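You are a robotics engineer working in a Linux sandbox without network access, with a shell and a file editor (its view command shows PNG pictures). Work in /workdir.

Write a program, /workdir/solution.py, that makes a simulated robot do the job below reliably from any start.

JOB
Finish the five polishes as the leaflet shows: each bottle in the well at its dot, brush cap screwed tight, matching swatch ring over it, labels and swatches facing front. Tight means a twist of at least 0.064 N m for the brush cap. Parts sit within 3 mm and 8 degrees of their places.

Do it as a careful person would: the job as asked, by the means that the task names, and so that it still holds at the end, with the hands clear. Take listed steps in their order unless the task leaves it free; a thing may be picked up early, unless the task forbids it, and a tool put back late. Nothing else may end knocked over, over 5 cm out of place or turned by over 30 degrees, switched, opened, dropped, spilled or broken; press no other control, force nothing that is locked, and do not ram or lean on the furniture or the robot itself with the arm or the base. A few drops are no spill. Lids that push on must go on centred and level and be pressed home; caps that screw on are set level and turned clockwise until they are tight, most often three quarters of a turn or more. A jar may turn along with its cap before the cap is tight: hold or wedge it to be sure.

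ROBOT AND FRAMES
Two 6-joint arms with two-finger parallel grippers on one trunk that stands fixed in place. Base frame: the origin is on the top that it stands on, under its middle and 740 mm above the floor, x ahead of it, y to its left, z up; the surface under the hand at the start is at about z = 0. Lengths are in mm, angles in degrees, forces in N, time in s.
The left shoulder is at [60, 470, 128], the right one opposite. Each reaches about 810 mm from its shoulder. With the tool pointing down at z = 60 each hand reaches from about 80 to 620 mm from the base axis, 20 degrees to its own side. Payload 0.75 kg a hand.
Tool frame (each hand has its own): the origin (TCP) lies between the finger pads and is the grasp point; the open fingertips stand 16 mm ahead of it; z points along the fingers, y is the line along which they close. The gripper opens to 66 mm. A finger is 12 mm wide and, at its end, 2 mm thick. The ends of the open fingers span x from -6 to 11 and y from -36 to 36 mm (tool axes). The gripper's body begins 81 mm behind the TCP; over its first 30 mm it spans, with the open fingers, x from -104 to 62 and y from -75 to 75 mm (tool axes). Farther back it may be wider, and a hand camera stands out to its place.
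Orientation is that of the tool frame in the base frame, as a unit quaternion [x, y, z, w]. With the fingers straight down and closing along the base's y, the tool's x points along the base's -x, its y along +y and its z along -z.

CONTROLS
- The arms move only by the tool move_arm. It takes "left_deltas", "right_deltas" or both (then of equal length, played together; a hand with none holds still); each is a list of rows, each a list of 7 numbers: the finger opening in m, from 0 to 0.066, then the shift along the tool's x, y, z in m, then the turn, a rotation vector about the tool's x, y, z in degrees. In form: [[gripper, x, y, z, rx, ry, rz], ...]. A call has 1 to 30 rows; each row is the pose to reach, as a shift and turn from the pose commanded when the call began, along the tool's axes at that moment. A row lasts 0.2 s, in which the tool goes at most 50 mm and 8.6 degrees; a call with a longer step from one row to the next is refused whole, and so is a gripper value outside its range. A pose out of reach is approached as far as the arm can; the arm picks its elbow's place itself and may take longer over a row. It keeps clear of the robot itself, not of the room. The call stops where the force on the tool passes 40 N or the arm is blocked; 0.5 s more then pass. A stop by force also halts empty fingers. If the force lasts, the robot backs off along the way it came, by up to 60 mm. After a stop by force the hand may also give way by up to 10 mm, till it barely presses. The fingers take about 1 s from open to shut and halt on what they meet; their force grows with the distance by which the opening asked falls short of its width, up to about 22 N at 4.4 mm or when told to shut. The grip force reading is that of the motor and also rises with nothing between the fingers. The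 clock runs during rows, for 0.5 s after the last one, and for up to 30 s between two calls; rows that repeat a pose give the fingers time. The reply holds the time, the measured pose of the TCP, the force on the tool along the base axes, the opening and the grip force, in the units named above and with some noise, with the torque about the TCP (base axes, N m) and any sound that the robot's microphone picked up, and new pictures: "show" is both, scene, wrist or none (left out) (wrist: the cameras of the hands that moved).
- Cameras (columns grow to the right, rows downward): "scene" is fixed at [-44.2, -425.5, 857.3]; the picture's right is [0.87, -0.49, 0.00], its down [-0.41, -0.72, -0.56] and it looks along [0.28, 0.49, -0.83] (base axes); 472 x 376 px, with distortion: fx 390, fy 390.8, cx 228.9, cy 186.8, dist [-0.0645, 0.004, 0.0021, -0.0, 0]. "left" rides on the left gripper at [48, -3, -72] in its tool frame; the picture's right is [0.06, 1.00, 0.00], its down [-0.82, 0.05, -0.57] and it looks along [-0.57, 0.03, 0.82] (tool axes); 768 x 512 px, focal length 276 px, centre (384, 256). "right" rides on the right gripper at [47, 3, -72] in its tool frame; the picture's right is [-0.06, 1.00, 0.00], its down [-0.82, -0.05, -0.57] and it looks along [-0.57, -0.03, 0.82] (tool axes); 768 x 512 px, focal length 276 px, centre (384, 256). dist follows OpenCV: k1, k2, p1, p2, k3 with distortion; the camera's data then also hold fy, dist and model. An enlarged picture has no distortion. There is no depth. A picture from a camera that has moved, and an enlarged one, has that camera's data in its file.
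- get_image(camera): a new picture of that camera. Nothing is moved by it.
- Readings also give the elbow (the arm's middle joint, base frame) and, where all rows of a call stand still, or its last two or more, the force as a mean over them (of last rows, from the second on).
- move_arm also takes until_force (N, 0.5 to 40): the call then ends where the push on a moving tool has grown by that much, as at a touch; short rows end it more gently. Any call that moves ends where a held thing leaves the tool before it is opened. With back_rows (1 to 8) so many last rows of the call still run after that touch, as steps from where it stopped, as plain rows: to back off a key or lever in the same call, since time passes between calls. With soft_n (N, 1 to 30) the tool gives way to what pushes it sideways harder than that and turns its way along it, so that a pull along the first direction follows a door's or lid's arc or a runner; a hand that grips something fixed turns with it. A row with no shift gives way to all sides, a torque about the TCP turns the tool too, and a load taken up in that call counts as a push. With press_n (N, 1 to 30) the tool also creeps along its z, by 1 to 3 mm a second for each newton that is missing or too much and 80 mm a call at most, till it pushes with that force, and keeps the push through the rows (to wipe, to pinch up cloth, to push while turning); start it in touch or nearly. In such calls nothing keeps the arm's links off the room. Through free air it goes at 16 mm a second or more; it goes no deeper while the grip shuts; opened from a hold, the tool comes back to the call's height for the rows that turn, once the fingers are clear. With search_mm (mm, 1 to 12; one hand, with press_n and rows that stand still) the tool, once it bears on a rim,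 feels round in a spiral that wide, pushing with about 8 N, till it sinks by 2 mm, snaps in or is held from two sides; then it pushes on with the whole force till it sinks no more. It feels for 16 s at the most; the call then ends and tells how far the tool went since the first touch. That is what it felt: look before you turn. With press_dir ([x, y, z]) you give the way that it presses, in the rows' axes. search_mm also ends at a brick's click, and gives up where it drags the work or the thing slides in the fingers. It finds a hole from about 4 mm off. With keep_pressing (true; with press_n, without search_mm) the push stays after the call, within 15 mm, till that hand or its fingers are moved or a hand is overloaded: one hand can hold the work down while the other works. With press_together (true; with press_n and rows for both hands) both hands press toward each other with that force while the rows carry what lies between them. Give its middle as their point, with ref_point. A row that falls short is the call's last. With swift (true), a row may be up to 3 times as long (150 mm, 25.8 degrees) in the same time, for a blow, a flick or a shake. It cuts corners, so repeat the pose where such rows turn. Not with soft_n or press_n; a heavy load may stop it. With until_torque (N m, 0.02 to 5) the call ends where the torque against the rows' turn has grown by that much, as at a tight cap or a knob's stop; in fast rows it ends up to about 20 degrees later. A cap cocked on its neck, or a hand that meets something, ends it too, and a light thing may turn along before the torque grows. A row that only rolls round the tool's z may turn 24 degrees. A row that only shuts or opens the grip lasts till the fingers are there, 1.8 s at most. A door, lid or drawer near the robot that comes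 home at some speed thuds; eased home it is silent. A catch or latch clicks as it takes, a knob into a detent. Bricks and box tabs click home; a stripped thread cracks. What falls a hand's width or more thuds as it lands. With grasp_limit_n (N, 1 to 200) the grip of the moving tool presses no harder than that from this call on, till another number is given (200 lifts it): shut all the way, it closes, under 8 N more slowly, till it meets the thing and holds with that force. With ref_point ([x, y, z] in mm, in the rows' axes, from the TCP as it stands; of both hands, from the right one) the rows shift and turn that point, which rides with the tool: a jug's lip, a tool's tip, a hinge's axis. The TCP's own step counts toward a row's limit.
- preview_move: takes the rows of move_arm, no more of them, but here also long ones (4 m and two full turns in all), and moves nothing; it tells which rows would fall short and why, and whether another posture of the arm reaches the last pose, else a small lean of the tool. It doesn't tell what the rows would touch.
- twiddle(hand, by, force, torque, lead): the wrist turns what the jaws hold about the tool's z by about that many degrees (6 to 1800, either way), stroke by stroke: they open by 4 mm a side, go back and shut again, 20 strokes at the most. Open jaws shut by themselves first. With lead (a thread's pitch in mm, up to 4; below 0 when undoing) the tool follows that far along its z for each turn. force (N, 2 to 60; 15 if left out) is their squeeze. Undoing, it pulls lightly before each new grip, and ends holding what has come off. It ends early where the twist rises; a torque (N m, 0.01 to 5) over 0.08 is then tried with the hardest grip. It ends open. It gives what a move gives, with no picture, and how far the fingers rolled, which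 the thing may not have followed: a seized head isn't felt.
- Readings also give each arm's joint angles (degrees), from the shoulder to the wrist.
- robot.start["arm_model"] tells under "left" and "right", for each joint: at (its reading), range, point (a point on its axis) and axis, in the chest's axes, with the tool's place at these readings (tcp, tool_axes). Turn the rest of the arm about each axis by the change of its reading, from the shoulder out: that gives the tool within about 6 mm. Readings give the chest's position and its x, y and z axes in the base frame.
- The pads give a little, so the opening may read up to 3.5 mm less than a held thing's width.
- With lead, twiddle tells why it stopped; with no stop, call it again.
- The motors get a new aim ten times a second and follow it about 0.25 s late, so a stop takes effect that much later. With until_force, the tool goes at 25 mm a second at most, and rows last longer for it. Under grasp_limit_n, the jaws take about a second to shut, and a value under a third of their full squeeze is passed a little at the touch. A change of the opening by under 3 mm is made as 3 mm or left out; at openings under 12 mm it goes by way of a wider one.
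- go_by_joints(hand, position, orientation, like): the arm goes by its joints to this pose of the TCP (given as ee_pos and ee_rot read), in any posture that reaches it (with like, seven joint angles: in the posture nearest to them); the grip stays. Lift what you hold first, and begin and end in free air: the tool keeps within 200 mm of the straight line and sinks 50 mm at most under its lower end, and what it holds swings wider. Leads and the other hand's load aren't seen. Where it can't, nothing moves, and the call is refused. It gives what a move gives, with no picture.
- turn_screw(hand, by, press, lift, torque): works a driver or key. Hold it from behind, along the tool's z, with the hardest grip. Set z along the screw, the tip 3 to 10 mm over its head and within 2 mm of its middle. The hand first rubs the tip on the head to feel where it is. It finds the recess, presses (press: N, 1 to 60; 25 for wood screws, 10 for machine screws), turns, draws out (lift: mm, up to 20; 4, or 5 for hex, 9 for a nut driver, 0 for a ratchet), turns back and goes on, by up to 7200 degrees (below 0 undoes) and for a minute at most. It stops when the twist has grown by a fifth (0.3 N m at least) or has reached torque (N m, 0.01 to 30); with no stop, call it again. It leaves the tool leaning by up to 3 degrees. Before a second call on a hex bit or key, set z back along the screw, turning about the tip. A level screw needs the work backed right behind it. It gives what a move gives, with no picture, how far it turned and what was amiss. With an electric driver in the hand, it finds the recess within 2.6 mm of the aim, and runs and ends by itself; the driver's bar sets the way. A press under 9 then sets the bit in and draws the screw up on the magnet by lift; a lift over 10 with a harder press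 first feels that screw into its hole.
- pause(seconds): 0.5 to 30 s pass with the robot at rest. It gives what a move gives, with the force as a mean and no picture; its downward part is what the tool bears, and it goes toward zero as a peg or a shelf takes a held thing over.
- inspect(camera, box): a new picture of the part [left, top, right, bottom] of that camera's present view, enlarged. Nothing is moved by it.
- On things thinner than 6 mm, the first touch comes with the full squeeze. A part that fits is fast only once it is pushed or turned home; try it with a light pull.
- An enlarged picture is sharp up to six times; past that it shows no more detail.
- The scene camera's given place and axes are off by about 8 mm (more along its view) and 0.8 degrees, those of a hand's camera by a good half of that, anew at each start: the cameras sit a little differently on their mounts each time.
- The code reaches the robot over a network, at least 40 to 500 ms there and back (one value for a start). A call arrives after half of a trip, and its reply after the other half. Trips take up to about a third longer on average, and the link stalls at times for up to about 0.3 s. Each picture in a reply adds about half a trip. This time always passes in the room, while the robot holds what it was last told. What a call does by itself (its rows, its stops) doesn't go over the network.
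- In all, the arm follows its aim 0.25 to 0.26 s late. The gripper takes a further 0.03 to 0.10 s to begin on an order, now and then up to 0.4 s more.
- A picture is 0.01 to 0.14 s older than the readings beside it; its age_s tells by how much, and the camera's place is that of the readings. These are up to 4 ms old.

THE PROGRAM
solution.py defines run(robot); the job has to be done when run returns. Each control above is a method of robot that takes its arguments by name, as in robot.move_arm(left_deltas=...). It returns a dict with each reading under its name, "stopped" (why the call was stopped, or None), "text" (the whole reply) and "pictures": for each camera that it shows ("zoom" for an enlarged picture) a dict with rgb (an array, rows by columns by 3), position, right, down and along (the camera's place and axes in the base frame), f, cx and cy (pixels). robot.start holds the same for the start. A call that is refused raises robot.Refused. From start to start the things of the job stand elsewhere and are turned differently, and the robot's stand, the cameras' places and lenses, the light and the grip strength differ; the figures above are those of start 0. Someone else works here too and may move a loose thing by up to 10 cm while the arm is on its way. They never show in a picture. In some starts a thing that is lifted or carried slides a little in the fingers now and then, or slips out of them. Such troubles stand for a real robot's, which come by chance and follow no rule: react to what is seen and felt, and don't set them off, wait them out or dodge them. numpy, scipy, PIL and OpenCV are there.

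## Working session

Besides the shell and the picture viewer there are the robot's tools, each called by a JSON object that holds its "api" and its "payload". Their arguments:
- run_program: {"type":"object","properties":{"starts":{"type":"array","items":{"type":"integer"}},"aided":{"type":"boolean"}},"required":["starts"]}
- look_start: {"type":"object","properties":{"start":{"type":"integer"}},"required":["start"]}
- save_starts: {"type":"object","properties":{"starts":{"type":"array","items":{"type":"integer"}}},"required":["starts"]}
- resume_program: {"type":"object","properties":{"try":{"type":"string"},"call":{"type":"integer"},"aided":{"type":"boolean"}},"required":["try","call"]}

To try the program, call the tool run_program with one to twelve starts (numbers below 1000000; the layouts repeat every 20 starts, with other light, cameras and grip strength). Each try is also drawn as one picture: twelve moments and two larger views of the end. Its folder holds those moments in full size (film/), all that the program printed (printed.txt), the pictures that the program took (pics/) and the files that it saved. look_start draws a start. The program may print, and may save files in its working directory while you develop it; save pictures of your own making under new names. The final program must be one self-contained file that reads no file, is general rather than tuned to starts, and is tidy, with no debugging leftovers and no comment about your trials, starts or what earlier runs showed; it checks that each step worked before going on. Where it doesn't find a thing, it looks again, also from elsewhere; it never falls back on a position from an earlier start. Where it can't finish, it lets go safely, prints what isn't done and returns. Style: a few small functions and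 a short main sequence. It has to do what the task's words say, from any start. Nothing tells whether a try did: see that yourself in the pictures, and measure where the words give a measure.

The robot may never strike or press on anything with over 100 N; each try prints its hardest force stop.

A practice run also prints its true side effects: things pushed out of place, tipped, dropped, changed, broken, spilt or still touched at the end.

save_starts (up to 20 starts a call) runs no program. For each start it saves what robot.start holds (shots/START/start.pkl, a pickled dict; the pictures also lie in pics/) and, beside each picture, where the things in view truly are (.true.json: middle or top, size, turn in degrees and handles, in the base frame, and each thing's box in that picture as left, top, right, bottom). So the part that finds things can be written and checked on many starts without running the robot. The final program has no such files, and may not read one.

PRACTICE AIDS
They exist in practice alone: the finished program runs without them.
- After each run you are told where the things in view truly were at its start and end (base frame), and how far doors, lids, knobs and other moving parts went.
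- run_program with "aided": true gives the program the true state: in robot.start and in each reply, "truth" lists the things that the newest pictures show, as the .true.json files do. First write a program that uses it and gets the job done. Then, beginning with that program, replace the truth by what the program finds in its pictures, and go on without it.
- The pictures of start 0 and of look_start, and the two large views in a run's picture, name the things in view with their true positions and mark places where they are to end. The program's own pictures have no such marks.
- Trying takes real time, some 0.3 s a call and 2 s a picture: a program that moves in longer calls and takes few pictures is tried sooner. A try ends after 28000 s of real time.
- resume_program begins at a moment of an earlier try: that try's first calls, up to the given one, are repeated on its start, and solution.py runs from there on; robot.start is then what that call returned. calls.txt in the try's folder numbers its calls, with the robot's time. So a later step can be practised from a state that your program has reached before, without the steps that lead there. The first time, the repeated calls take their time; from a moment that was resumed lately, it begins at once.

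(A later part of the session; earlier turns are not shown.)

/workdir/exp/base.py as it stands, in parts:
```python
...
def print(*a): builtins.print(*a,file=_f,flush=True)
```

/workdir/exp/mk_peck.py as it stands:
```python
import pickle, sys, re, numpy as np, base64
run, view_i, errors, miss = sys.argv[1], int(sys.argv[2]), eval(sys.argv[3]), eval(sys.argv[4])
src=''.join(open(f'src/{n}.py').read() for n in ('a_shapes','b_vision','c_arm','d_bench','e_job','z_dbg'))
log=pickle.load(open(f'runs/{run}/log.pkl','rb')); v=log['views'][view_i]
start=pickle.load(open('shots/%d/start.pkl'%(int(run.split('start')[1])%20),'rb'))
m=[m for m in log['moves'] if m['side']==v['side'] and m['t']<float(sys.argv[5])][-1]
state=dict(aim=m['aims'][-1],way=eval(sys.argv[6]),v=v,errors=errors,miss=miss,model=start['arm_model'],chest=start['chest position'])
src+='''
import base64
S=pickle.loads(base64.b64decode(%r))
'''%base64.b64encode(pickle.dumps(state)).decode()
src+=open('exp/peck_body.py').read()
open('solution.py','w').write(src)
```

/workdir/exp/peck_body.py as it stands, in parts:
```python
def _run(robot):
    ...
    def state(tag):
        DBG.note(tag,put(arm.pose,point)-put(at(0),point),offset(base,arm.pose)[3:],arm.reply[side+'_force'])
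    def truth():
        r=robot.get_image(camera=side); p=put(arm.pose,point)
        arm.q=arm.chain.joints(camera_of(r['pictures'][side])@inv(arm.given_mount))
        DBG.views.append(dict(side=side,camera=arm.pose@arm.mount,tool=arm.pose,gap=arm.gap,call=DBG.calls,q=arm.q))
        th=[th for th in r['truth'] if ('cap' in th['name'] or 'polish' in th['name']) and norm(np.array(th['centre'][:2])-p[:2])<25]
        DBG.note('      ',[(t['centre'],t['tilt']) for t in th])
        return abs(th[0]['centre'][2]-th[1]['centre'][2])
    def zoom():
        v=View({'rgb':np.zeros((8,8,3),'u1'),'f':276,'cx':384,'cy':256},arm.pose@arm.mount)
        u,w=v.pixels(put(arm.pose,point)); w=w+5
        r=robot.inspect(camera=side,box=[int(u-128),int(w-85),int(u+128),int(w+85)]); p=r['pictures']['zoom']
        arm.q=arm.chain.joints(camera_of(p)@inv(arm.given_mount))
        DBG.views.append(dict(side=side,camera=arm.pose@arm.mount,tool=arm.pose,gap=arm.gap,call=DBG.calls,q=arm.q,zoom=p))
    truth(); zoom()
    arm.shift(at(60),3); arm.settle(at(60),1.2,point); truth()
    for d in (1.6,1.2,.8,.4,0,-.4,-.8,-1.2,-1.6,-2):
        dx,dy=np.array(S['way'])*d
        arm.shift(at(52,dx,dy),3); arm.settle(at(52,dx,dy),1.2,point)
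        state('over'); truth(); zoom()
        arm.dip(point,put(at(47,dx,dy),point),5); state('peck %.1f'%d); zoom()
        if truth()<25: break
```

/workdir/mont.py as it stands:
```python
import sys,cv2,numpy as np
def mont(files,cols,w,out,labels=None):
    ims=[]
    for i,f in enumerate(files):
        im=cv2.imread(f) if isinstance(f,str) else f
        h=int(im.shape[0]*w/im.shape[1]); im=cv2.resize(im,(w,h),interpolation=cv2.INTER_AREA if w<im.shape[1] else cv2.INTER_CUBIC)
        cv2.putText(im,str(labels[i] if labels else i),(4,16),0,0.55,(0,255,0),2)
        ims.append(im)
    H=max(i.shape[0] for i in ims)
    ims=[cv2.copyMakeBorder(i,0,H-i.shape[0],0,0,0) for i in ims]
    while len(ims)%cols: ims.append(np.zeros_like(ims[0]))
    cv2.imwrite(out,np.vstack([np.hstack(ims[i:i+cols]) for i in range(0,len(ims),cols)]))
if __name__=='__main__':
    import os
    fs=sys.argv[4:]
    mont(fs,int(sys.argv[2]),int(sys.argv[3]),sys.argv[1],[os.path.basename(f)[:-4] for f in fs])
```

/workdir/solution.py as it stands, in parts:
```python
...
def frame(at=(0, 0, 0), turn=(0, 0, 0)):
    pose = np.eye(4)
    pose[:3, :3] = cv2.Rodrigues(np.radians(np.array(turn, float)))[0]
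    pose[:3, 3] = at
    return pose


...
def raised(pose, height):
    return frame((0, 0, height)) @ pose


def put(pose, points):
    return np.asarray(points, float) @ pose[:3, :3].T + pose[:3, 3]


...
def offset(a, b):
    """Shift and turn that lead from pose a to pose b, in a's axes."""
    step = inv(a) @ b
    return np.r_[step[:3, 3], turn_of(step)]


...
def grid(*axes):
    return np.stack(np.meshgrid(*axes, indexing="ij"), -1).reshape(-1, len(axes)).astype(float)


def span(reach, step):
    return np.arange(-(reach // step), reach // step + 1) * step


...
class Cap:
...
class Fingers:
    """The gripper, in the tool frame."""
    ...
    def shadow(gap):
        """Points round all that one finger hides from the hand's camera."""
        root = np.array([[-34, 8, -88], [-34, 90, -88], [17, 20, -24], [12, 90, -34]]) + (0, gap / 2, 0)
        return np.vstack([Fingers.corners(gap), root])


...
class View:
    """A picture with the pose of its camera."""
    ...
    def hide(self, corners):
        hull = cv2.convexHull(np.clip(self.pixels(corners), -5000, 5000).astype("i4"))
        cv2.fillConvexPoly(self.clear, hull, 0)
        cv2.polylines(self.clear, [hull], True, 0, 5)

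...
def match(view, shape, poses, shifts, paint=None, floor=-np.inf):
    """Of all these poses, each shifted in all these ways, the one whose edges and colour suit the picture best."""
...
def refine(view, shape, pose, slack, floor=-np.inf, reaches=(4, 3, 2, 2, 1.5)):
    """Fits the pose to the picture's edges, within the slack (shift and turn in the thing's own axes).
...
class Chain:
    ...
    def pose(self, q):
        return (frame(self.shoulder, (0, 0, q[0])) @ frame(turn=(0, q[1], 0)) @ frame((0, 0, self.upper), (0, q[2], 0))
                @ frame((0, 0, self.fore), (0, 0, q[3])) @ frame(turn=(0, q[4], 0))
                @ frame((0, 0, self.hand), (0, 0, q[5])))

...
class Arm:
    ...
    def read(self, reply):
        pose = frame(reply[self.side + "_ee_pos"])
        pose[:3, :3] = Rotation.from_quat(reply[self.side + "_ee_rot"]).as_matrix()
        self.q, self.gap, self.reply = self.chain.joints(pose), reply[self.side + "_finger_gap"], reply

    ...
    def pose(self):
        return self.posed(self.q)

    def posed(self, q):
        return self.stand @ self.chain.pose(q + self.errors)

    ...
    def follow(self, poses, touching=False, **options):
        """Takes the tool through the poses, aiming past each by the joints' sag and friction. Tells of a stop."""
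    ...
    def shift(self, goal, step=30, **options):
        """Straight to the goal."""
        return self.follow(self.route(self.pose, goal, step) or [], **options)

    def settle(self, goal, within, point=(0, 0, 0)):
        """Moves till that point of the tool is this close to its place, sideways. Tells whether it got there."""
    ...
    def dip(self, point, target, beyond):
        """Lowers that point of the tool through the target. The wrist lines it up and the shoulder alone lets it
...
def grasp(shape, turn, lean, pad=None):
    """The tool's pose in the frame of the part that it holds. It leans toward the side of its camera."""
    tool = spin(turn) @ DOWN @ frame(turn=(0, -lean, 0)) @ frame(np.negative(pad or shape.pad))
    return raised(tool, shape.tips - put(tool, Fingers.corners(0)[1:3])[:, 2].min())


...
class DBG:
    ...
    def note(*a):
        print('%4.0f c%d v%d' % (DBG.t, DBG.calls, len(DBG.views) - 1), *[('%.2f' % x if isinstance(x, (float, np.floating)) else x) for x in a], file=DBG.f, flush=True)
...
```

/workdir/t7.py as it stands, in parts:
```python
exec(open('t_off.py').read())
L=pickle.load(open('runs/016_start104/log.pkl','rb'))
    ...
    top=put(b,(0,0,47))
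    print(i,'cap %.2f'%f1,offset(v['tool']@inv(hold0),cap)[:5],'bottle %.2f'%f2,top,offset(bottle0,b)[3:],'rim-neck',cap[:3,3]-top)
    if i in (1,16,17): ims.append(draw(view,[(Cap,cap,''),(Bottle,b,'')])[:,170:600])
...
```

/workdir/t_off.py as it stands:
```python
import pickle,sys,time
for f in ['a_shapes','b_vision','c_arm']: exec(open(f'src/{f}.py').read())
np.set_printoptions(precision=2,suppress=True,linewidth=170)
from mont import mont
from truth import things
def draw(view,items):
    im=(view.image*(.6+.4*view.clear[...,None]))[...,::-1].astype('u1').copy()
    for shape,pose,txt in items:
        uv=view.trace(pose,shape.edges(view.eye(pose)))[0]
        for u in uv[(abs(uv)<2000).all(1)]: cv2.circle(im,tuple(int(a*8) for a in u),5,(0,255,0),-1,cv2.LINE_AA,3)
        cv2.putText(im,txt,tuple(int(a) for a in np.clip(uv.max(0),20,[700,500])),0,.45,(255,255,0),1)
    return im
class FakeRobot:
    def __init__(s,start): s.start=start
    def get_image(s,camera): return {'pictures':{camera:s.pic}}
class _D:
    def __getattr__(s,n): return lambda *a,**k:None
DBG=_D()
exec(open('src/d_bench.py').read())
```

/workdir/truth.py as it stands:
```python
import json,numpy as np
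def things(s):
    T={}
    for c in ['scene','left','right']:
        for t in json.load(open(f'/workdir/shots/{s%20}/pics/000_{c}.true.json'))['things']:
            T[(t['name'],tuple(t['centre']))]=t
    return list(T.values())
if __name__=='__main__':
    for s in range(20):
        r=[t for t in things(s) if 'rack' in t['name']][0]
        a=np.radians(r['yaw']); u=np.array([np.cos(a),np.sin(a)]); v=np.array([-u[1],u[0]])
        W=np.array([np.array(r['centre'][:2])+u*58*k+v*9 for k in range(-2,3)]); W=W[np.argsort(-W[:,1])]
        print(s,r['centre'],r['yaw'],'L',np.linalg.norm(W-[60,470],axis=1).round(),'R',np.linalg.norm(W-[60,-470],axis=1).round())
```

View /workdir/view/m.png

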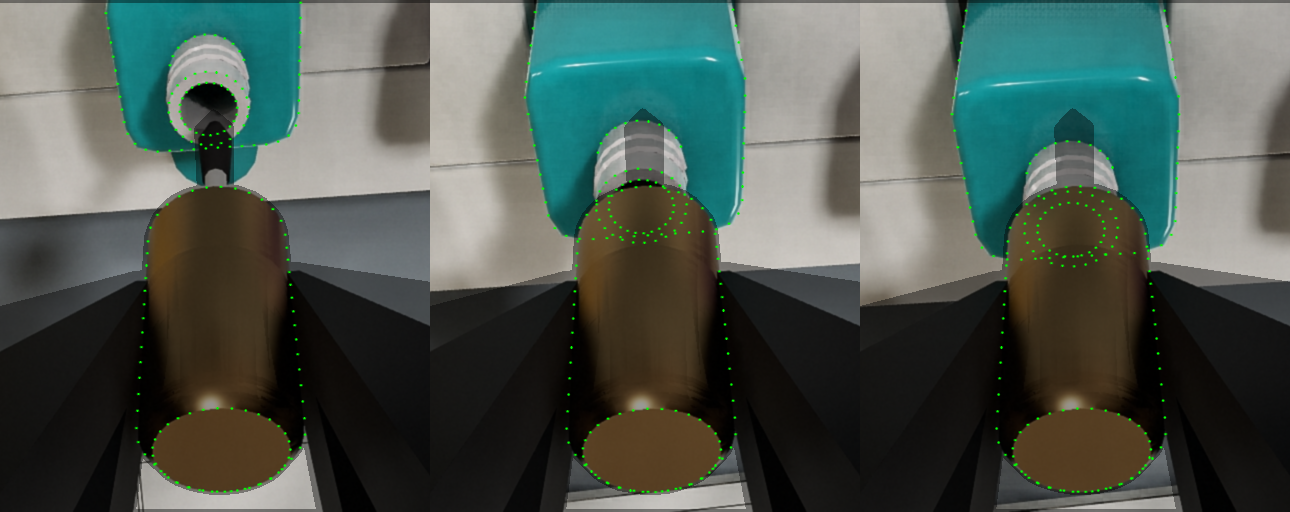

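```bash
cd /workdir && python3 - <<'EOF'
s=open('exp/peck_body.py').read()
a=s.index('    truth(); zoom()\n    arm.shift(at(60)')
s=s[:a]+'''    arm.shift(at(60,-1.3),3); arm.settle(at(60,-1.3),1.2,point)
    for dx,dy,search in ((0,0,1),(-1.3,1.6,1),(-3,0,1),(-1.3,0,0),(-1.3,0,0),(-1.3,0,0),(-1.3,-1.7,1),(-.6,0,0),(-2,0,0)):
        arm.shift(at(52,dx,dy),3); arm.settle(at(52,dx,dy),1.2,point)
        state('over %.1f %.1f'%(dx,dy))
        if truth()<28: break
        arm.dip(point,put(at(47,dx,dy),point),5); state('peck'); zoom(); h=truth()
        if h>=25 and search:
            down=arm.pose[:3,:3].T@(0,0,-1); lag=arm.aim-arm.q
            arm.read(robot.move_arm(right_deltas=[[0,0,0,0,0,0,0]]*3,press_n=4,search_mm=3,press_dir=[float(a) for a in down])); arm.aim=arm.q+lag
            state('searched'); zoom(); h=truth(); DBG.note(arm.reply['stopped'],[l for l in arm.reply['text'].split('\\n') if not l.startswith(('left','right','t:','chest'))])
        if h<25:
            p=put(arm.pose,point); tool=frame(p,(0,0,25))@frame(-p)@arm.pose
            arm.shift(tool,touching=True); arm.shift(raised(tool,10),2); state('unscrewed'); truth()
'''
open('exp/peck_body.py','w').write(s)
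EOF
python3 exp/mk_peck.py 010_start104 50 "[0.06,0.12,0.04,-1.58,1.22,-0.82]" "[-0.43,-0.36,-1.24]" 533.6 "(0,1)" && python3 -m py_compile solution.py
```

```text
(no output)
```

{"api": "resume_program", "payload": {"try": "010_start104", "call": 275, "aided": true}}

```text
start 104: the program ran to its end; ended at 599 s after 44 calls; force stops 0; side effects: house yellow cap is still touched; picture: runs/017_start104/film.png
truly, at the start (base frame, mm): house color rack middle [226.0, 19.0, 11.0], turned 87.0 degrees; house polish bottle middle [219.0, 402.0, 30.0], turned -91.0 degrees; house polish bottle middle [212.0, 316.0, 30.0], turned -74.0 degrees; house polish bottle middle [203.0, 267.0, 30.0], turned -94.0 degrees; house polish bottle middle [285.0, 361.0, 30.0], turned -102.0 degrees; house polish bottle middle [276.0, 257.0, 30.0], turned 17.0 degrees; swatch ring middle [218.0, -215.0, 19.0], turned -92.0 degrees; swatch ring middle [217.0, -261.0, 19.0], turned -92.0 degrees; swatch ring middle [215.0, -307.0, 19.0], turned -92.0 degrees; swatch ring middle [213.0, -353.0, 19.0], turned -92.0 degrees; swatch ring middle [212.0, -399.0, 19.0], turned -92.0 degrees; brush cap middle [287.0, -217.0, 41.0], turned -92.0 degrees; brush cap middle [286.0, -263.0, 41.0], turned -92.0 degrees; brush cap middle [284.0, -309.0, 41.0], turned -92.0 degrees; brush cap middle [256.0, -358.0, 15.0], turned -100.0 degrees; brush cap middle [281.0, -401.0, 41.0], turned -92.0 degrees
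truly, at the end (base frame, mm): house color rack middle [226.0, 18.0, 11.0], turned 87.0 degrees; house polish bottle middle [220.0, 19.0, 40.0], turned 87.0 degrees; house polish bottle middle [226.0, 134.0, 33.0], turned 87.0 degrees; house polish bottle middle [213.0, -97.0, 33.0], turned 87.0 degrees; house polish bottle middle [216.0, -40.0, 33.0], turned 87.0 degrees; house polish bottle middle [223.0, 77.0, 33.0], turned 87.0 degrees; swatch ring middle [218.0, -215.0, 19.0], turned -92.0 degrees; swatch ring middle [228.0, 134.0, 58.0], turned 87.0 degrees; brush cap middle [226.0, 134.0, 52.0], turned 139.0 degrees; brush cap middle [220.0, 19.0, 62.0], turned -111.0 degrees; brush cap middle [284.0, -309.0, 41.0], turned -92.0 degrees; bottle board middle [245.0, 330.0, 3.0], turned -97.0 degrees; polish set leaflet middle [460.0, 50.0, 133.0], turned -87.0 degrees; brush board middle [249.0, -308.0, 19.0], turned -92.0 degrees
```

```bash
cd /workdir; grep -v settle runs/017_start104/log.txt | cut -c1-300 | sed -e 's/\.0\b//g' 
```

```text
 538 c5 v-1 over 0 0 [-0.45  0.22 51.97] [-0.   -0.    0.12] [3, 17.8, -1.5]
 538 c6 v0        [([220, 20, 33], 0), ([221, 21, 65], 1)]
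 544 c12 v0 lined up 5 [-0.07  1.3   0.03] over 5.81
 545 c13 v0 peck [ 0.07 -0.14 46.2 ] [ 0.3  -0.12 -0.17] [-2.8, -13.7, 3.8]
 545 c15 v2        [([220, 20, 32], 0), ([222, 20, 59], 1)]
 563 c16 v2 searched [ 0.23 -0.44 45.75] [ 0.73 -0.26  0.48] [-2.6, -13.3, 4.7]
 563 c18 v4        [([220, 20, 32], 0), ([221, 20, 59], 2)]
 563 c18 v4 None ['the right tool went since the first touch: [0, -0.4, -0.3]']
 565 c19 v4 over -1.3 1.6 [-2.41  1.61 50.95] [-0.01  0.35  0.  ] [1.3, 6.3, -4.9]
 565 c20 v5        [([219, 20, 33], 0), ([219, 22, 64], 3)]
 570 c26 v5 lined up 5 [-0.02 -0.65 -0.01] over 5.95
 572 c27 v5 peck [-0.77  3.25 47.25] [-0.18  0.   -0.33] [-0.2, -1.1, 3]
 572 c29 v7        [([219, 21, 34], 6), ([220, 23, 60], 2)]
 586 c30 v7 searched [-1.8  -3.15 42.09] [-1.25 -0.19 -0.49] [-0.8, 3, 11.3]
 586 c32 v9        [([220, 18, 33], 2), ([220, 17, 55], 2)]
 586 c32 v9 None ['the right tool went since the first touch: [-0.9, -7.1, -1.2]']
 590 c34 v9 unscrewed [-4.27 -7.76 42.91] [ -7.61   0.58 -24.64] [0.4, 3.8, -6.4]
 590 c35 v10        [([220, 17, 34], 6), ([220, 14, 56], 3)]
 598 c43 v10 over -3 0 [-3.34 -1.13 49.98] [ 0.08  0.22 -0.13] [1, 11, -6.1]
 598 c44 v11        [([220, 19, 40], 0), ([220, 19, 62], 0)]
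 598 c44 v11 END
```

```bash
cd /workdir && python3 - <<'EOF'
import pickle,numpy as np
np.set_printoptions(precision=2,suppress=True,linewidth=200,floatmode='fixed')
L=pickle.load(open('runs/016_start104/log.pkl','rb'))
f=lambda a:' '.join('%5.2f'%x if abs(x)>.015 else '    .' for x in a[:5])
for m in L['moves'][2:48]:
    print('want',f(m['goal']-m['before']),'| cmd',f(m['aims'][-1]-m['aim']),'| got',f(m['q']-m['before']),'| lag',f(m['aims'][-1]-m['q']),'T' if m['touching'] else '')
EOF
```

```text
want     .     .     . -0.25  0.02 | cmd     .     .     . -0.19  0.10 | got -0.07 -0.03  0.08 -0.17 -0.06 | lag -0.10 -0.25 -0.30 -0.27 -0.14 
want     .  1.17     .     .     . | cmd     .  1.20     .     .     . | got  0.02  0.51  0.31     . -0.23 | lag -0.12  0.44 -0.61 -0.26  0.08 T
want -0.06 -0.65     .  0.14  0.07 | cmd -0.04 -2.89     .  0.46  0.05 | got     . -0.71     .     .  0.40 | lag -0.18 -1.71 -0.66  0.24 -0.23 
want     .     .     . -0.06 -0.63 | cmd     .     .     . -0.27 -0.42 | got     . -0.12     . -0.06 -0.47 | lag -0.19 -1.61 -0.59  0.03 -0.45 
want     .     .     .     . -0.17 | cmd     .     .     .  0.03 -0.07 | got     .     .     .     .     . | lag -0.19 -1.61 -0.59  0.07 -0.51 
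want     .     .     .     . -0.17 | cmd     .     .     .  0.03 -0.06 | got     .  0.02 -0.04     .     . | lag -0.19 -1.63 -0.55  0.10 -0.59 
want     .     .     .     . -0.15 | cmd     .     .     .  0.02 -0.03 | got     . -0.06  0.11     . -0.16 | lag -0.19 -1.57 -0.66  0.11 -0.46 
want     .     .     .     . -0.11 | cmd     .     .     .     . -0.12 | got     .     .     .     .     . | lag -0.19 -1.57 -0.66  0.12 -0.57 
want     .     .     .     . -0.11 | cmd     .     .     .     .     . | got     .     .     .     .     . | lag -0.19 -1.57 -0.66  0.13 -0.58 
want     .  1.35     .     .     . | cmd     .  2.72     .     .     . | got -0.03  0.88 -0.07  0.12 -0.23 | lag -0.16  0.27 -0.59     . -0.35 T
want -0.11 -0.72  0.16  0.13  0.21 | cmd -0.02 -2.78  0.40  0.24  0.44 | got -0.10 -0.40     .  0.48 -0.02 | lag -0.13 -2.07 -0.23 -0.19  0.12 
want     . -0.32  0.17 -0.35  0.22 | cmd     . -0.11  0.09 -0.45  0.08 | got     . -0.10  0.08 -0.23     . | lag -0.13 -2.08 -0.22 -0.40  0.20 
want     . -0.22  0.09 -0.12  0.22 | cmd     . -0.08  0.05 -0.04  0.08 | got     .  0.02 -0.13     .  0.22 | lag -0.13 -2.17 -0.05 -0.44  0.06 
want     .     .     . -0.20  0.03 | cmd     .     .     . -0.13     . | got     . -0.22  0.28 -0.33  0.07 | lag -0.17 -1.84 -0.49 -0.20  0.10 
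want     .     .     .  0.11 -0.36 | cmd     .     .     .  0.36 -0.76 | got     . -0.08  0.14     . -0.17 | lag -0.16 -1.76 -0.63  0.15 -0.49 
want     .     .     .  0.11 -0.34 | cmd     .     .     .  0.04 -0.22 | got  0.03  0.05 -0.13  0.07 -0.48 | lag -0.19 -1.81 -0.50  0.13 -0.23 
want     .     .     .     .  0.29 | cmd     .     .     . -0.06  0.56 | got     . -0.07  0.16 -0.02  0.02 | lag -0.18 -1.74 -0.66  0.08  0.30 
want     .     .     .  0.02  0.08 | cmd     .     .     .  0.02 -0.03 | got     . -0.02  0.05     . -0.03 | lag -0.19 -1.72 -0.72  0.10  0.30 
want     .  1.11     .     .     . | cmd     .  2.36     .     .     . | got -0.03  0.51  0.17  0.10  0.14 | lag -0.16  0.13 -0.89     .  0.16 T
want -0.10 -0.38 -0.42  0.13  0.47 | cmd     . -2.52 -0.59  0.17  0.47 | got -0.04 -0.23 -0.66  0.10  0.91 | lag -0.18 -2.17 -0.76  0.11 -0.31 
want     .     .     . -0.16 -0.35 | cmd     .     .     . -0.58 -0.53 | got -0.03  0.04 -0.17 -0.22 -0.40 | lag -0.20 -2.00 -0.72 -0.21 -0.33 
want     .     .     .  0.13  0.24 | cmd     .     .     .  0.46  0.57 | got     .  0.02 -0.13     .  0.11 | lag -0.20 -2.02 -0.60  0.24  0.13 
want     .     .     .  0.13  0.27 | cmd     .     .     .  0.04  0.19 | got     . -0.06  0.06  0.08  0.35 | lag -0.21 -1.96 -0.66  0.20 -0.04 
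want     .     .     .  0.03 -0.15 | cmd     .     .     .  0.03 -0.46 | got     . -0.22 -0.06  0.43 -0.23 | lag -0.21 -1.74 -0.60 -0.20 -0.27 
want     .     .     . -0.40  0.15 | cmd     .     .     . -0.38  0.46 | got     . -0.06  0.12 -0.25  0.02 | lag -0.21 -1.67 -0.72 -0.33  0.18 
want     .     .     . -0.15     . | cmd     .     .     . -0.06 -0.03 | got     .     . -0.02     .  0.02 | lag -0.20 -1.67 -0.70 -0.39  0.13 
want     .  1.66     .     .     . | cmd     .  2.81     .     .     . | got  0.06  1.05 -0.04 -0.20  0.15 | lag -0.26  0.09 -0.66 -0.20 -0.02 T
want -0.14 -0.70  0.37  0.22 -0.29 | cmd     . -2.95  0.95  0.48 -0.67 | got -0.06 -1.14  0.79  0.45 -0.21 | lag -0.20 -1.64 -0.61 -0.17 -0.35 
want -0.09  0.43 -0.41 -0.23 -0.08 | cmd -0.02  1.70 -0.86 -0.44 -0.05 | got     .     . -0.02 -0.22 -0.15 | lag -0.23  0.06 -1.46 -0.39 -0.25 
want -0.10  0.43 -0.39     .  0.07 | cmd     .  0.15 -0.14     .  0.24 | got     .  0.05 -0.08     .  0.03 | lag -0.22  0.17 -1.52 -0.40 -0.04 
want -0.09  0.39 -0.32     .  0.04 | cmd     .  0.14 -0.11     .  0.07 | got  0.02  0.26 -0.31 -0.35     . | lag -0.25  0.04 -1.32 -0.06  0.03 
want     .  1.28     .     .     . | cmd     .  1.34     .     .     . | got -0.06  1.07 -0.50  0.09  0.18 | lag -0.22  0.17 -0.58 -0.18 -0.31 T
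want -0.17 -1.16  0.87  0.26 -0.38 | cmd     . -2.92  0.86  0.37 -0.35 | got  0.02 -0.77  0.40  0.38 -0.27 | lag -0.32 -1.98 -0.13 -0.13 -0.42 
want -0.19 -0.39  0.46 -0.12 -0.12 | cmd -0.05 -0.14  0.16 -0.39 -0.04 | got     . -0.13  0.19 -0.36 -0.09 | lag -0.38 -1.98 -0.15 -0.16 -0.37 
want -0.20 -0.26  0.28  0.24 -0.03 | cmd -0.07 -0.09  0.10  0.35 -0.02 | got -0.03 -0.02     .  0.12     . | lag -0.42 -2.05 -0.07  0.06 -0.41 
want -0.17 -0.24  0.27  0.12 -0.04 | cmd -0.06 -0.08  0.09  0.04 -0.02 | got     . -0.08  0.15     . -0.10 | lag -0.47 -2.06 -0.12  0.11 -0.32 
want -0.16 -0.16  0.12  0.12  0.06 | cmd -0.06 -0.06  0.04  0.04  0.24 | got  0.02 -0.09  0.10 -0.03  0.21 | lag -0.55 -2.03 -0.19  0.18 -0.30 
want     .     .     . -0.41 -0.30 | cmd     .     .     . -0.85 -0.49 | got -0.16  0.05 -0.07 -0.13  0.07 | lag -0.42 -1.95 -0.30 -0.56 -0.71 
want     .     .     .  0.11 -0.34 | cmd     .     .     .  0.59 -0.10 | got     . -0.14 -0.08 -0.04 -0.35 | lag -0.40 -1.81 -0.22  0.07 -0.46 
want     .     .     .  0.18  0.10 | cmd     .     .     .  0.10  0.38 | got     . -0.10  0.35  0.09 -0.13 | lag -0.41 -1.71 -0.57  0.08  0.05 
want     .     .     .  0.05 -0.17 | cmd     .     .     .  0.02 -0.68 | got     .  0.02 -0.04     .     . | lag -0.40 -1.73 -0.53  0.10 -0.65 
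want     .     .     .  0.07 -0.14 | cmd     .     .     .  0.02 -0.02 | got     .     .     .     .     . | lag -0.40 -1.73 -0.53  0.12 -0.67 
want     .     .     .  0.07 -0.14 | cmd     .     .     .     . -0.05 | got     .     .     .     .     . | lag -0.40 -1.73 -0.53  0.13 -0.72 
want     .  1.18     .     .     . | cmd     .  2.47     .     .     . | got -0.02  0.84 -0.26  0.04 -0.24 | lag -0.38 -0.10 -0.27  0.09 -0.48 T
want -0.07 -0.65  0.04  0.18  0.52 | cmd -0.07 -2.58  0.07  0.10  0.78 | got -0.04 -0.59 -0.14 -0.02  0.35 | lag -0.45 -2.05 -0.08  0.22 -0.11 
want -0.03 -0.07  0.18  0.20  0.16 | cmd -0.02 -0.04  0.07  0.06  0.06 | got     . -0.09 -0.04     .  0.27 | lag -0.48 -1.99  0.02  0.29 -0.32 
```

```bash
cd /workdir && python3 - <<'EOF'
s=open('exp/peck_body.py').read()
a=s.index('    arm.shift(at(60,-1.3)')
s=s[:a]+'''    arm.shift(at(60,-1.3),3); arm.settle(at(60,-1.3),1.2,point)
    dx,dy=.3,0
    arm.shift(at(52,dx,dy),3); arm.settle(at(52,dx,dy),1.2,point)
    arm.dip(point,put(at(47,dx,dy),point),6); state('peck'); zoom(); h=truth()
    def wrist(dx,dy):
        t=put(at(0,dx,dy),point)
        r=least_squares(lambda s:(put(arm.posed(arm.q+(0,0,0,*s,0)),point)-t)[:2],np.zeros(2)).x
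        return arm.posed(arm.q+(0,0,0,*r,0))
    for path in ([(.3,y) for y in np.linspace(0,1.5,5)],[(.3,y) for y in np.linspace(1.5,-1.5,8)],[(.3,y) for y in np.linspace(-1.5,0,5)],[(x,0) for x in np.linspace(.3,-.5,4)],[(x,0) for x in np.linspace(-.5,-1.3,4)],[(x,0) for x in np.linspace(-1.3,-2.1,4)],[(x,0) for x in np.linspace(-2.1,-3,4)],
                 [(-1.4+r*np.cos(a),r*np.sin(a)) for a,r in zip(np.arange(26)*.6,np.linspace(2,.3,26))]):
        arm.follow([wrist(*p) for p in path],touching=True); state('slid to %.1f %.1f'%path[-1]); zoom(); h=truth()
        if h<25: break
    arm.shift(at(39,-1.4,0),2,touching=True); state('home'); zoom(); truth()
'''
open('exp/peck_body.py','w').write(s)
EOF
python3 exp/mk_peck.py 010_start104 50 "[0.06,0.12,0.04,-1.58,1.22,-0.82]" "[-0.43,-0.36,-1.24]" 533.6 "(0,1)" && python3 -m py_compile solution.py; cat > t8.py <<'EOF'
exec(open('t_off.py').read())
L=pickle.load(open(f'runs/{sys.argv[1]}/log.pkl','rb'))
hold0=grasp(Cap,0,15); bottle0=frame((218.9,15,8.1),(0,0,87))
for i,v in enumerate(L['views']):
    if 'zoom' not in v: continue
    view=View(v['zoom'],v['camera'])
    cap=v['tool']@inv(hold0)
    cap=match(view,Cap,[cap],grid(span(3,.5),span(3,.5),[0]))
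    cap,f1=refine(view,Cap,cap,(3,3,3,3,3,3),reaches=(8,6,4,3,2,1.5))
    for side in (1,-1): view.hide(put(v['tool'],Fingers.shadow(v['gap'])*(1,side,1)))
    view.hide(put(cap,Cap.body))
    b=match(view,Bottle,[bottle0],grid(span(4,.5),span(4,.5),[0]),floor=22)
    b,f2=refine(view,Bottle,b,(3,3,3,3,3,3),floor=22,reaches=(8,6,4,3,2,1.5))
    top=put(b,(0,0,47))
    print(i,'cap %.2f'%f1,offset(v['tool']@inv(hold0),cap)[:5],'bottle %.2f'%f2,top,offset(bottle0,b)[3:],'rim-neck',cap[:3,3]-top)
EOF
```

```text
(no output)
```

{"api": "resume_program", "payload": {"try": "010_start104", "call": 275, "aided": true}}

```text
start 104: the program ran to its end; ended at 569 s after 40 calls; force stops 0; side effects: house yellow cap is still touched; picture: runs/018_start104/film.png
truly, at the start (base frame, mm): house color rack middle [226.0, 19.0, 11.0], turned 87.0 degrees; house polish bottle middle [219.0, 402.0, 30.0], turned -91.0 degrees; house polish bottle middle [212.0, 316.0, 30.0], turned -74.0 degrees; house polish bottle middle [203.0, 267.0, 30.0], turned -94.0 degrees; house polish bottle middle [285.0, 361.0, 30.0], turned -102.0 degrees; house polish bottle middle [276.0, 257.0, 30.0], turned 17.0 degrees; swatch ring middle [218.0, -215.0, 19.0], turned -92.0 degrees; swatch ring middle [217.0, -261.0, 19.0], turned -92.0 degrees; swatch ring middle [215.0, -307.0, 19.0], turned -92.0 degrees; swatch ring middle [213.0, -353.0, 19.0], turned -92.0 degrees; swatch ring middle [212.0, -399.0, 19.0], turned -92.0 degrees; brush cap middle [287.0, -217.0, 41.0], turned -92.0 degrees; brush cap middle [286.0, -263.0, 41.0], turned -92.0 degrees; brush cap middle [284.0, -309.0, 41.0], turned -92.0 degrees; brush cap middle [256.0, -358.0, 15.0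], turned -100.0 degrees; brush cap middle [281.0, -401.0, 41.0], turned -92.0 degrees
truly, at the end (base frame, mm): house color rack middle [226.0, 19.0, 11.0], turned 87.0 degrees; house polish bottle middle [220.0, 20.0, 33.0], turned 87.0 degrees; house polish bottle middle [226.0, 134.0, 33.0], turned 87.0 degrees; house polish bottle middle [213.0, -96.0, 33.0], turned 88.0 degrees; house polish bottle middle [216.0, -39.0, 33.0], turned 87.0 degrees; house polish bottle middle [223.0, 78.0, 33.0], turned 87.0 degrees; swatch ring middle [218.0, -215.0, 19.0], turned -92.0 degrees; swatch ring middle [228.0, 134.0, 58.0], turned 87.0 degrees; brush cap middle [226.0, 134.0, 52.0], turned 139.0 degrees; brush cap middle [222.0, 22.0, 59.0], turned -94.0 degrees; brush cap middle [284.0, -309.0, 41.0], turned -92.0 degrees; bottle board middle [245.0, 330.0, 3.0], turned -97.0 degrees; polish set leaflet middle [460.0, 50.0, 133.0], turned -87.0 degrees; brush board middle [249.0, -308.0, 19.0], turned -92.0 degrees
```

```bash
cd /workdir; grep -v settle runs/018_start104/log.txt | cut -c1-300 | sed -e 's/\.0\b//g'; python3 t8.py 018_start104;  python3 t8.py 017_start104
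```

```text
 543 c10 v-1 lined up 5 [-0.21 -0.66 -0.04] over 5.48
 544 c11 v-1 peck [ 0.57  0.84 46.39] [ 0.29 -0.12 -0.27] [-2.9, -8.6, 8.9]
 544 c13 v1        [([220, 20, 32], 0), ([222, 21, 59], 0)]
 546 c14 v1 slid to 0.3 1.5 [ 1.08  2.03 46.  ] [ 0.25 -0.35 -0.5 ] [0.2, 4.6, 12.3]
 546 c16 v3        [([220, 20, 33], 0), ([222, 22, 59], 1)]
 549 c17 v3 slid to 0.3 -1.5 [ 0.88  1.26 46.03] [ 0.54 -0.36 -0.07] [2.3, 8.8, 8.6]
 549 c19 v5        [([220, 20, 32], 0), ([222, 21, 59], 1)]
 552 c20 v5 slid to 0.3 0 [ 0.94  0.97 46.04] [ 0.53 -0.48 -0.07] [1.5, 5.1, 7.9]
 552 c22 v7        [([220, 20, 32], 0), ([222, 21, 59], 1)]
 554 c23 v7 slid to -0.5 0 [ 0.78  0.12 46.15] [ 0.67 -0.37  0.03] [-1.3, -4.2, 6.2]
 554 c25 v9        [([220, 20, 32], 0), ([222, 20, 59], 1)]
 556 c26 v9 slid to -1.3 0 [ 0.37 -0.43 46.04] [ 0.8  -0.14  0.12] [0, -1.3, 9]
 556 c28 v11        [([220, 19, 32], 0), ([222, 20, 59], 1)]
 558 c29 v11 slid to -2.1 0 [ 0.31 -0.33 45.93] [ 0.81 -0.02  0.12] [-0.8, -7.4, 5.7]
 558 c31 v13        [([220, 19, 32], 0), ([222, 20, 59], 1)]
 560 c32 v13 slid to -3 0 [ 0.17 -0.35 46.  ] [0.84 0.45 0.23] [1.9, 6.6, 11.3]
 560 c34 v15        [([220, 19, 32], 0), ([221, 20, 59], 2)]
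 566 c35 v15 slid to -1.6 0.2 [ 0.28  1.01 45.97] [0.5  0.46 0.27] [-0.1, -4.2, 8.8]
 566 c37 v17        [([220, 20, 32], 0), ([222, 21, 59], 2)]
 568 c38 v17 home [ 0.67  1.76 46.61] [-0.68 -0.1   0.3 ] [3.7, 13, 6]
 568 c40 v19        [([220, 20, 33], 1), ([222, 22, 59], 1)]
 568 c40 v19 END
0 cap 0.80 [ 0.13  0.05 -0.19 -0.02  0.75] bottle 0.66 [219.27  15.71  55.84] [ 0.5   0.23 -0.25] rim-neck [0.85 1.12 1.11]
2 cap 0.77 [-0.13 -0.14 -0.18 -0.68  1.91] bottle 0.63 [219.39  15.86  55.78] [ 0.74  0.39 -0.33] rim-neck [1.04 1.79 0.97]
4 cap 0.83 [-0.19 -0.04 -0.19 -0.49  2.17] bottle 0.63 [219.13  15.59  55.76] [ 0.4  -0.02 -0.42] rim-neck [1.   1.54 0.9 ]
6 cap 0.81 [-0.17 -0.03 -0.21 -0.44  2.22] bottle 0.63 [219.2   15.52  55.75] [ 0.49 -0.   -0.4 ] rim-neck [1.02 1.34 0.96]
8 cap 0.85 [-0.22  0.   -0.15 -0.35  2.23] bottle 0.63 [219.13  15.13  55.89] [ 0.22 -0.08 -0.38] rim-neck [0.98 0.83 0.9 ]
10 cap 0.82 [-0.2   0.01 -0.19 -0.3   2.33] bottle 0.64 [218.99  15.1   55.67] [ 0.26 -0.08 -0.12] rim-neck [0.72 0.48 0.86]
12 cap 0.81 [-0.21  0.   -0.19 -0.3   2.33] bottle 0.61 [219.07  15.02  55.53] [ 0.66 -0.05 -0.23] rim-neck [0.56 0.45 0.98]
14 cap 0.82 [-0.23 -0.01 -0.17 -0.3   2.36] bottle 0.64 [218.81  14.97  55.61] [ 0.47 -0.08 -0.13] rim-neck [0.54 0.44 0.99]
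16 cap 0.80 [-0.21 -0.06 -0.15 -0.45  2.31] bottle 0.63 [218.78  15.59  55.64] [ 0.29 -0.15 -0.07] rim-neck [0.93 1.17 0.99]
18 cap 0.83 [-0.18 -0.08 -0.18 -0.49  2.31] bottle 0.58 [219.23  16.51  55.86] [ 1.07  1.29 -0.11] rim-neck [0.99 1.13 1.14]
1 cap 0.83 [ 0.3   0.11 -0.24  0.18  0.1 ] bottle 0.66 [218.97  15.38  55.8 ] [ 0.52 -0.1  -0.05] rim-neck [0.71 0.29 1.04]
3 cap 0.84 [-0.44 -0.04 -0.14 -0.4   3.3 ] bottle 0.63 [218.99  15.35  55.57] [ 0.43  0.12 -0.73] rim-neck [0.22 0.06 0.82]
6 cap 0.84 [-0.39 -0.   -0.19 -0.3   3.26] bottle 0.57 [218.19  18.97  56.8 ] [ 0.14  5.67 -0.07] rim-neck [-0.13 -0.22  0.95]
8 cap 0.82 [ 0.24  0.27 -0.29  0.7   1.28] bottle 0.56 [218.93  12.79  56.07] [ 0.9  -2.13 -0.39] rim-neck [-0.83  0.21 -3.67]
```

```bash
cd /workdir && cat truth.py | head -20; python3 - <<'EOF'
import numpy as np
from truth import things
for s in (1,2,3,4,7,8,12,14,17):
    T=things(s); T=T if isinstance(T,list) else list(T.values())
    caps=[t for t in T if 'cap' in t['name']]; st=np.array([t['centre'][:2] for t in caps if t['centre'][2]>30]); ly=[t for t in caps if t['centre'][2]<30]
    c=st.mean(0); d=np.linalg.svd(st-c)[2][0]; d*=np.sign(d[1]); n=np.array([d[1],-d[0]])
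    for t in ly: print(s,'across %.1f along %.0f'%((t['centre'][:2]-c)@n,(t['centre'][:2]-c)@d),'holder yaw %.0f'%np.degrees(np.arctan2(d[1],d[0])),t['yaw'],t['tilt'],t['size'],t['centre'],t['foot_top_z'],((st-c)@d).round())
EOF
grep -n "PLAN gold" runs/010_start104/log.txt | cut -c1-30; python3 - <<'EOF'
import cv2,numpy as np
a=cv2.imread('/workdir/runs/010_start104/v058.jpg'); b=cv2.imread('/workdir/runs/010_start112/v059.jpg')
cv2.imwrite('/workdir/view/m.png',np.hstack([a[:400,60:700],b[:400,60:700]]))
EOF
```

```text
import json,numpy as np
def things(s):
    T={}
    for c in ['scene','left','right']:
        for t in json.load(open(f'/workdir/shots/{s%20}/pics/000_{c}.true.json'))['things']:
            T[(t['name'],tuple(t['centre']))]=t
    return list(T.values())
if __name__=='__main__':
    for s in range(20):
        r=[t for t in things(s) if 'rack' in t['name']][0]
        a=np.radians(r['yaw']); u=np.array([np.cos(a),np.sin(a)]); v=np.array([-u[1],u[0]])
        W=np.array([np.array(r['centre'][:2])+u*58*k+v*9 for k in range(-2,3)]); W=W[np.argsort(-W[:,1])]
        print(s,r['centre'],r['yaw'],'L',np.linalg.norm(W-[60,470],axis=1).round(),'R',np.linalg.norm(W-[60,-470],axis=1).round())
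1 across -27.0 along -64 holder yaw 90 86.0 91 [18.0, 18.0, 62.0] [285.0, -310.0, 15.0] [6.0, 24.0] [  80.   34.  -12. -104.]
2 across 31.0 along -42 holder yaw 90 -99.0 91 [18.0, 18.0, 62.0] [411.0, -391.0, 15.0] [6.0, 24.0] [  80.   34.  -12. -104.]
3 across 26.7 along -15 holder yaw 88 93.0 91 [18.0, 18.0, 62.0] [348.0, -277.0, 15.0] [6.0, 24.0] [ 92.  46. -46. -92.]
4 across -26.5 along -61 holder yaw 88 -100.0 91 [18.0, 18.0, 62.0] [256.0, -358.0, 15.0] [6.0, 24.0] [  81.   35.  -12. -104.]
7 across -30.9 along -61 holder yaw 94 85.0 91 [18.0, 18.0, 62.0] [344.0, -357.0, 15.0] [6.0, 24.0] [  80.   34.  -12. -103.]
8 across 27.0 along 122 holder yaw 90 10.0 91 [18.0, 18.0, 62.0] [357.0, -161.0, 15.0] [3.0, 26.0] [ 69.  23. -23. -69.]
12 across -28.0 along 104 holder yaw 90 87.0 91 [18.0, 18.0, 62.0] [352.0, -229.0, 15.0] [6.0, 24.0] [ 69.  23. -23. -69.]
14 across 24.9 along 60 holder yaw 86 -90.0 91 [18.0, 18.0, 62.0] [390.0, -315.0, 15.0] [6.0, 24.0] [103.  11. -34. -80.]
17 across 26.6 along -60 holder yaw 87 -97.0 91 [18.0, 18.0, 62.0] [419.0, -403.0, 15.0] [6.0, 24.0] [  81.   35.  -12. -104.]
77: 248 c161 v36 PLAN gold cap
133: 507 c260 v48 PLAN gold ca
180: 706 c317 v57 PLAN gold ca
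```

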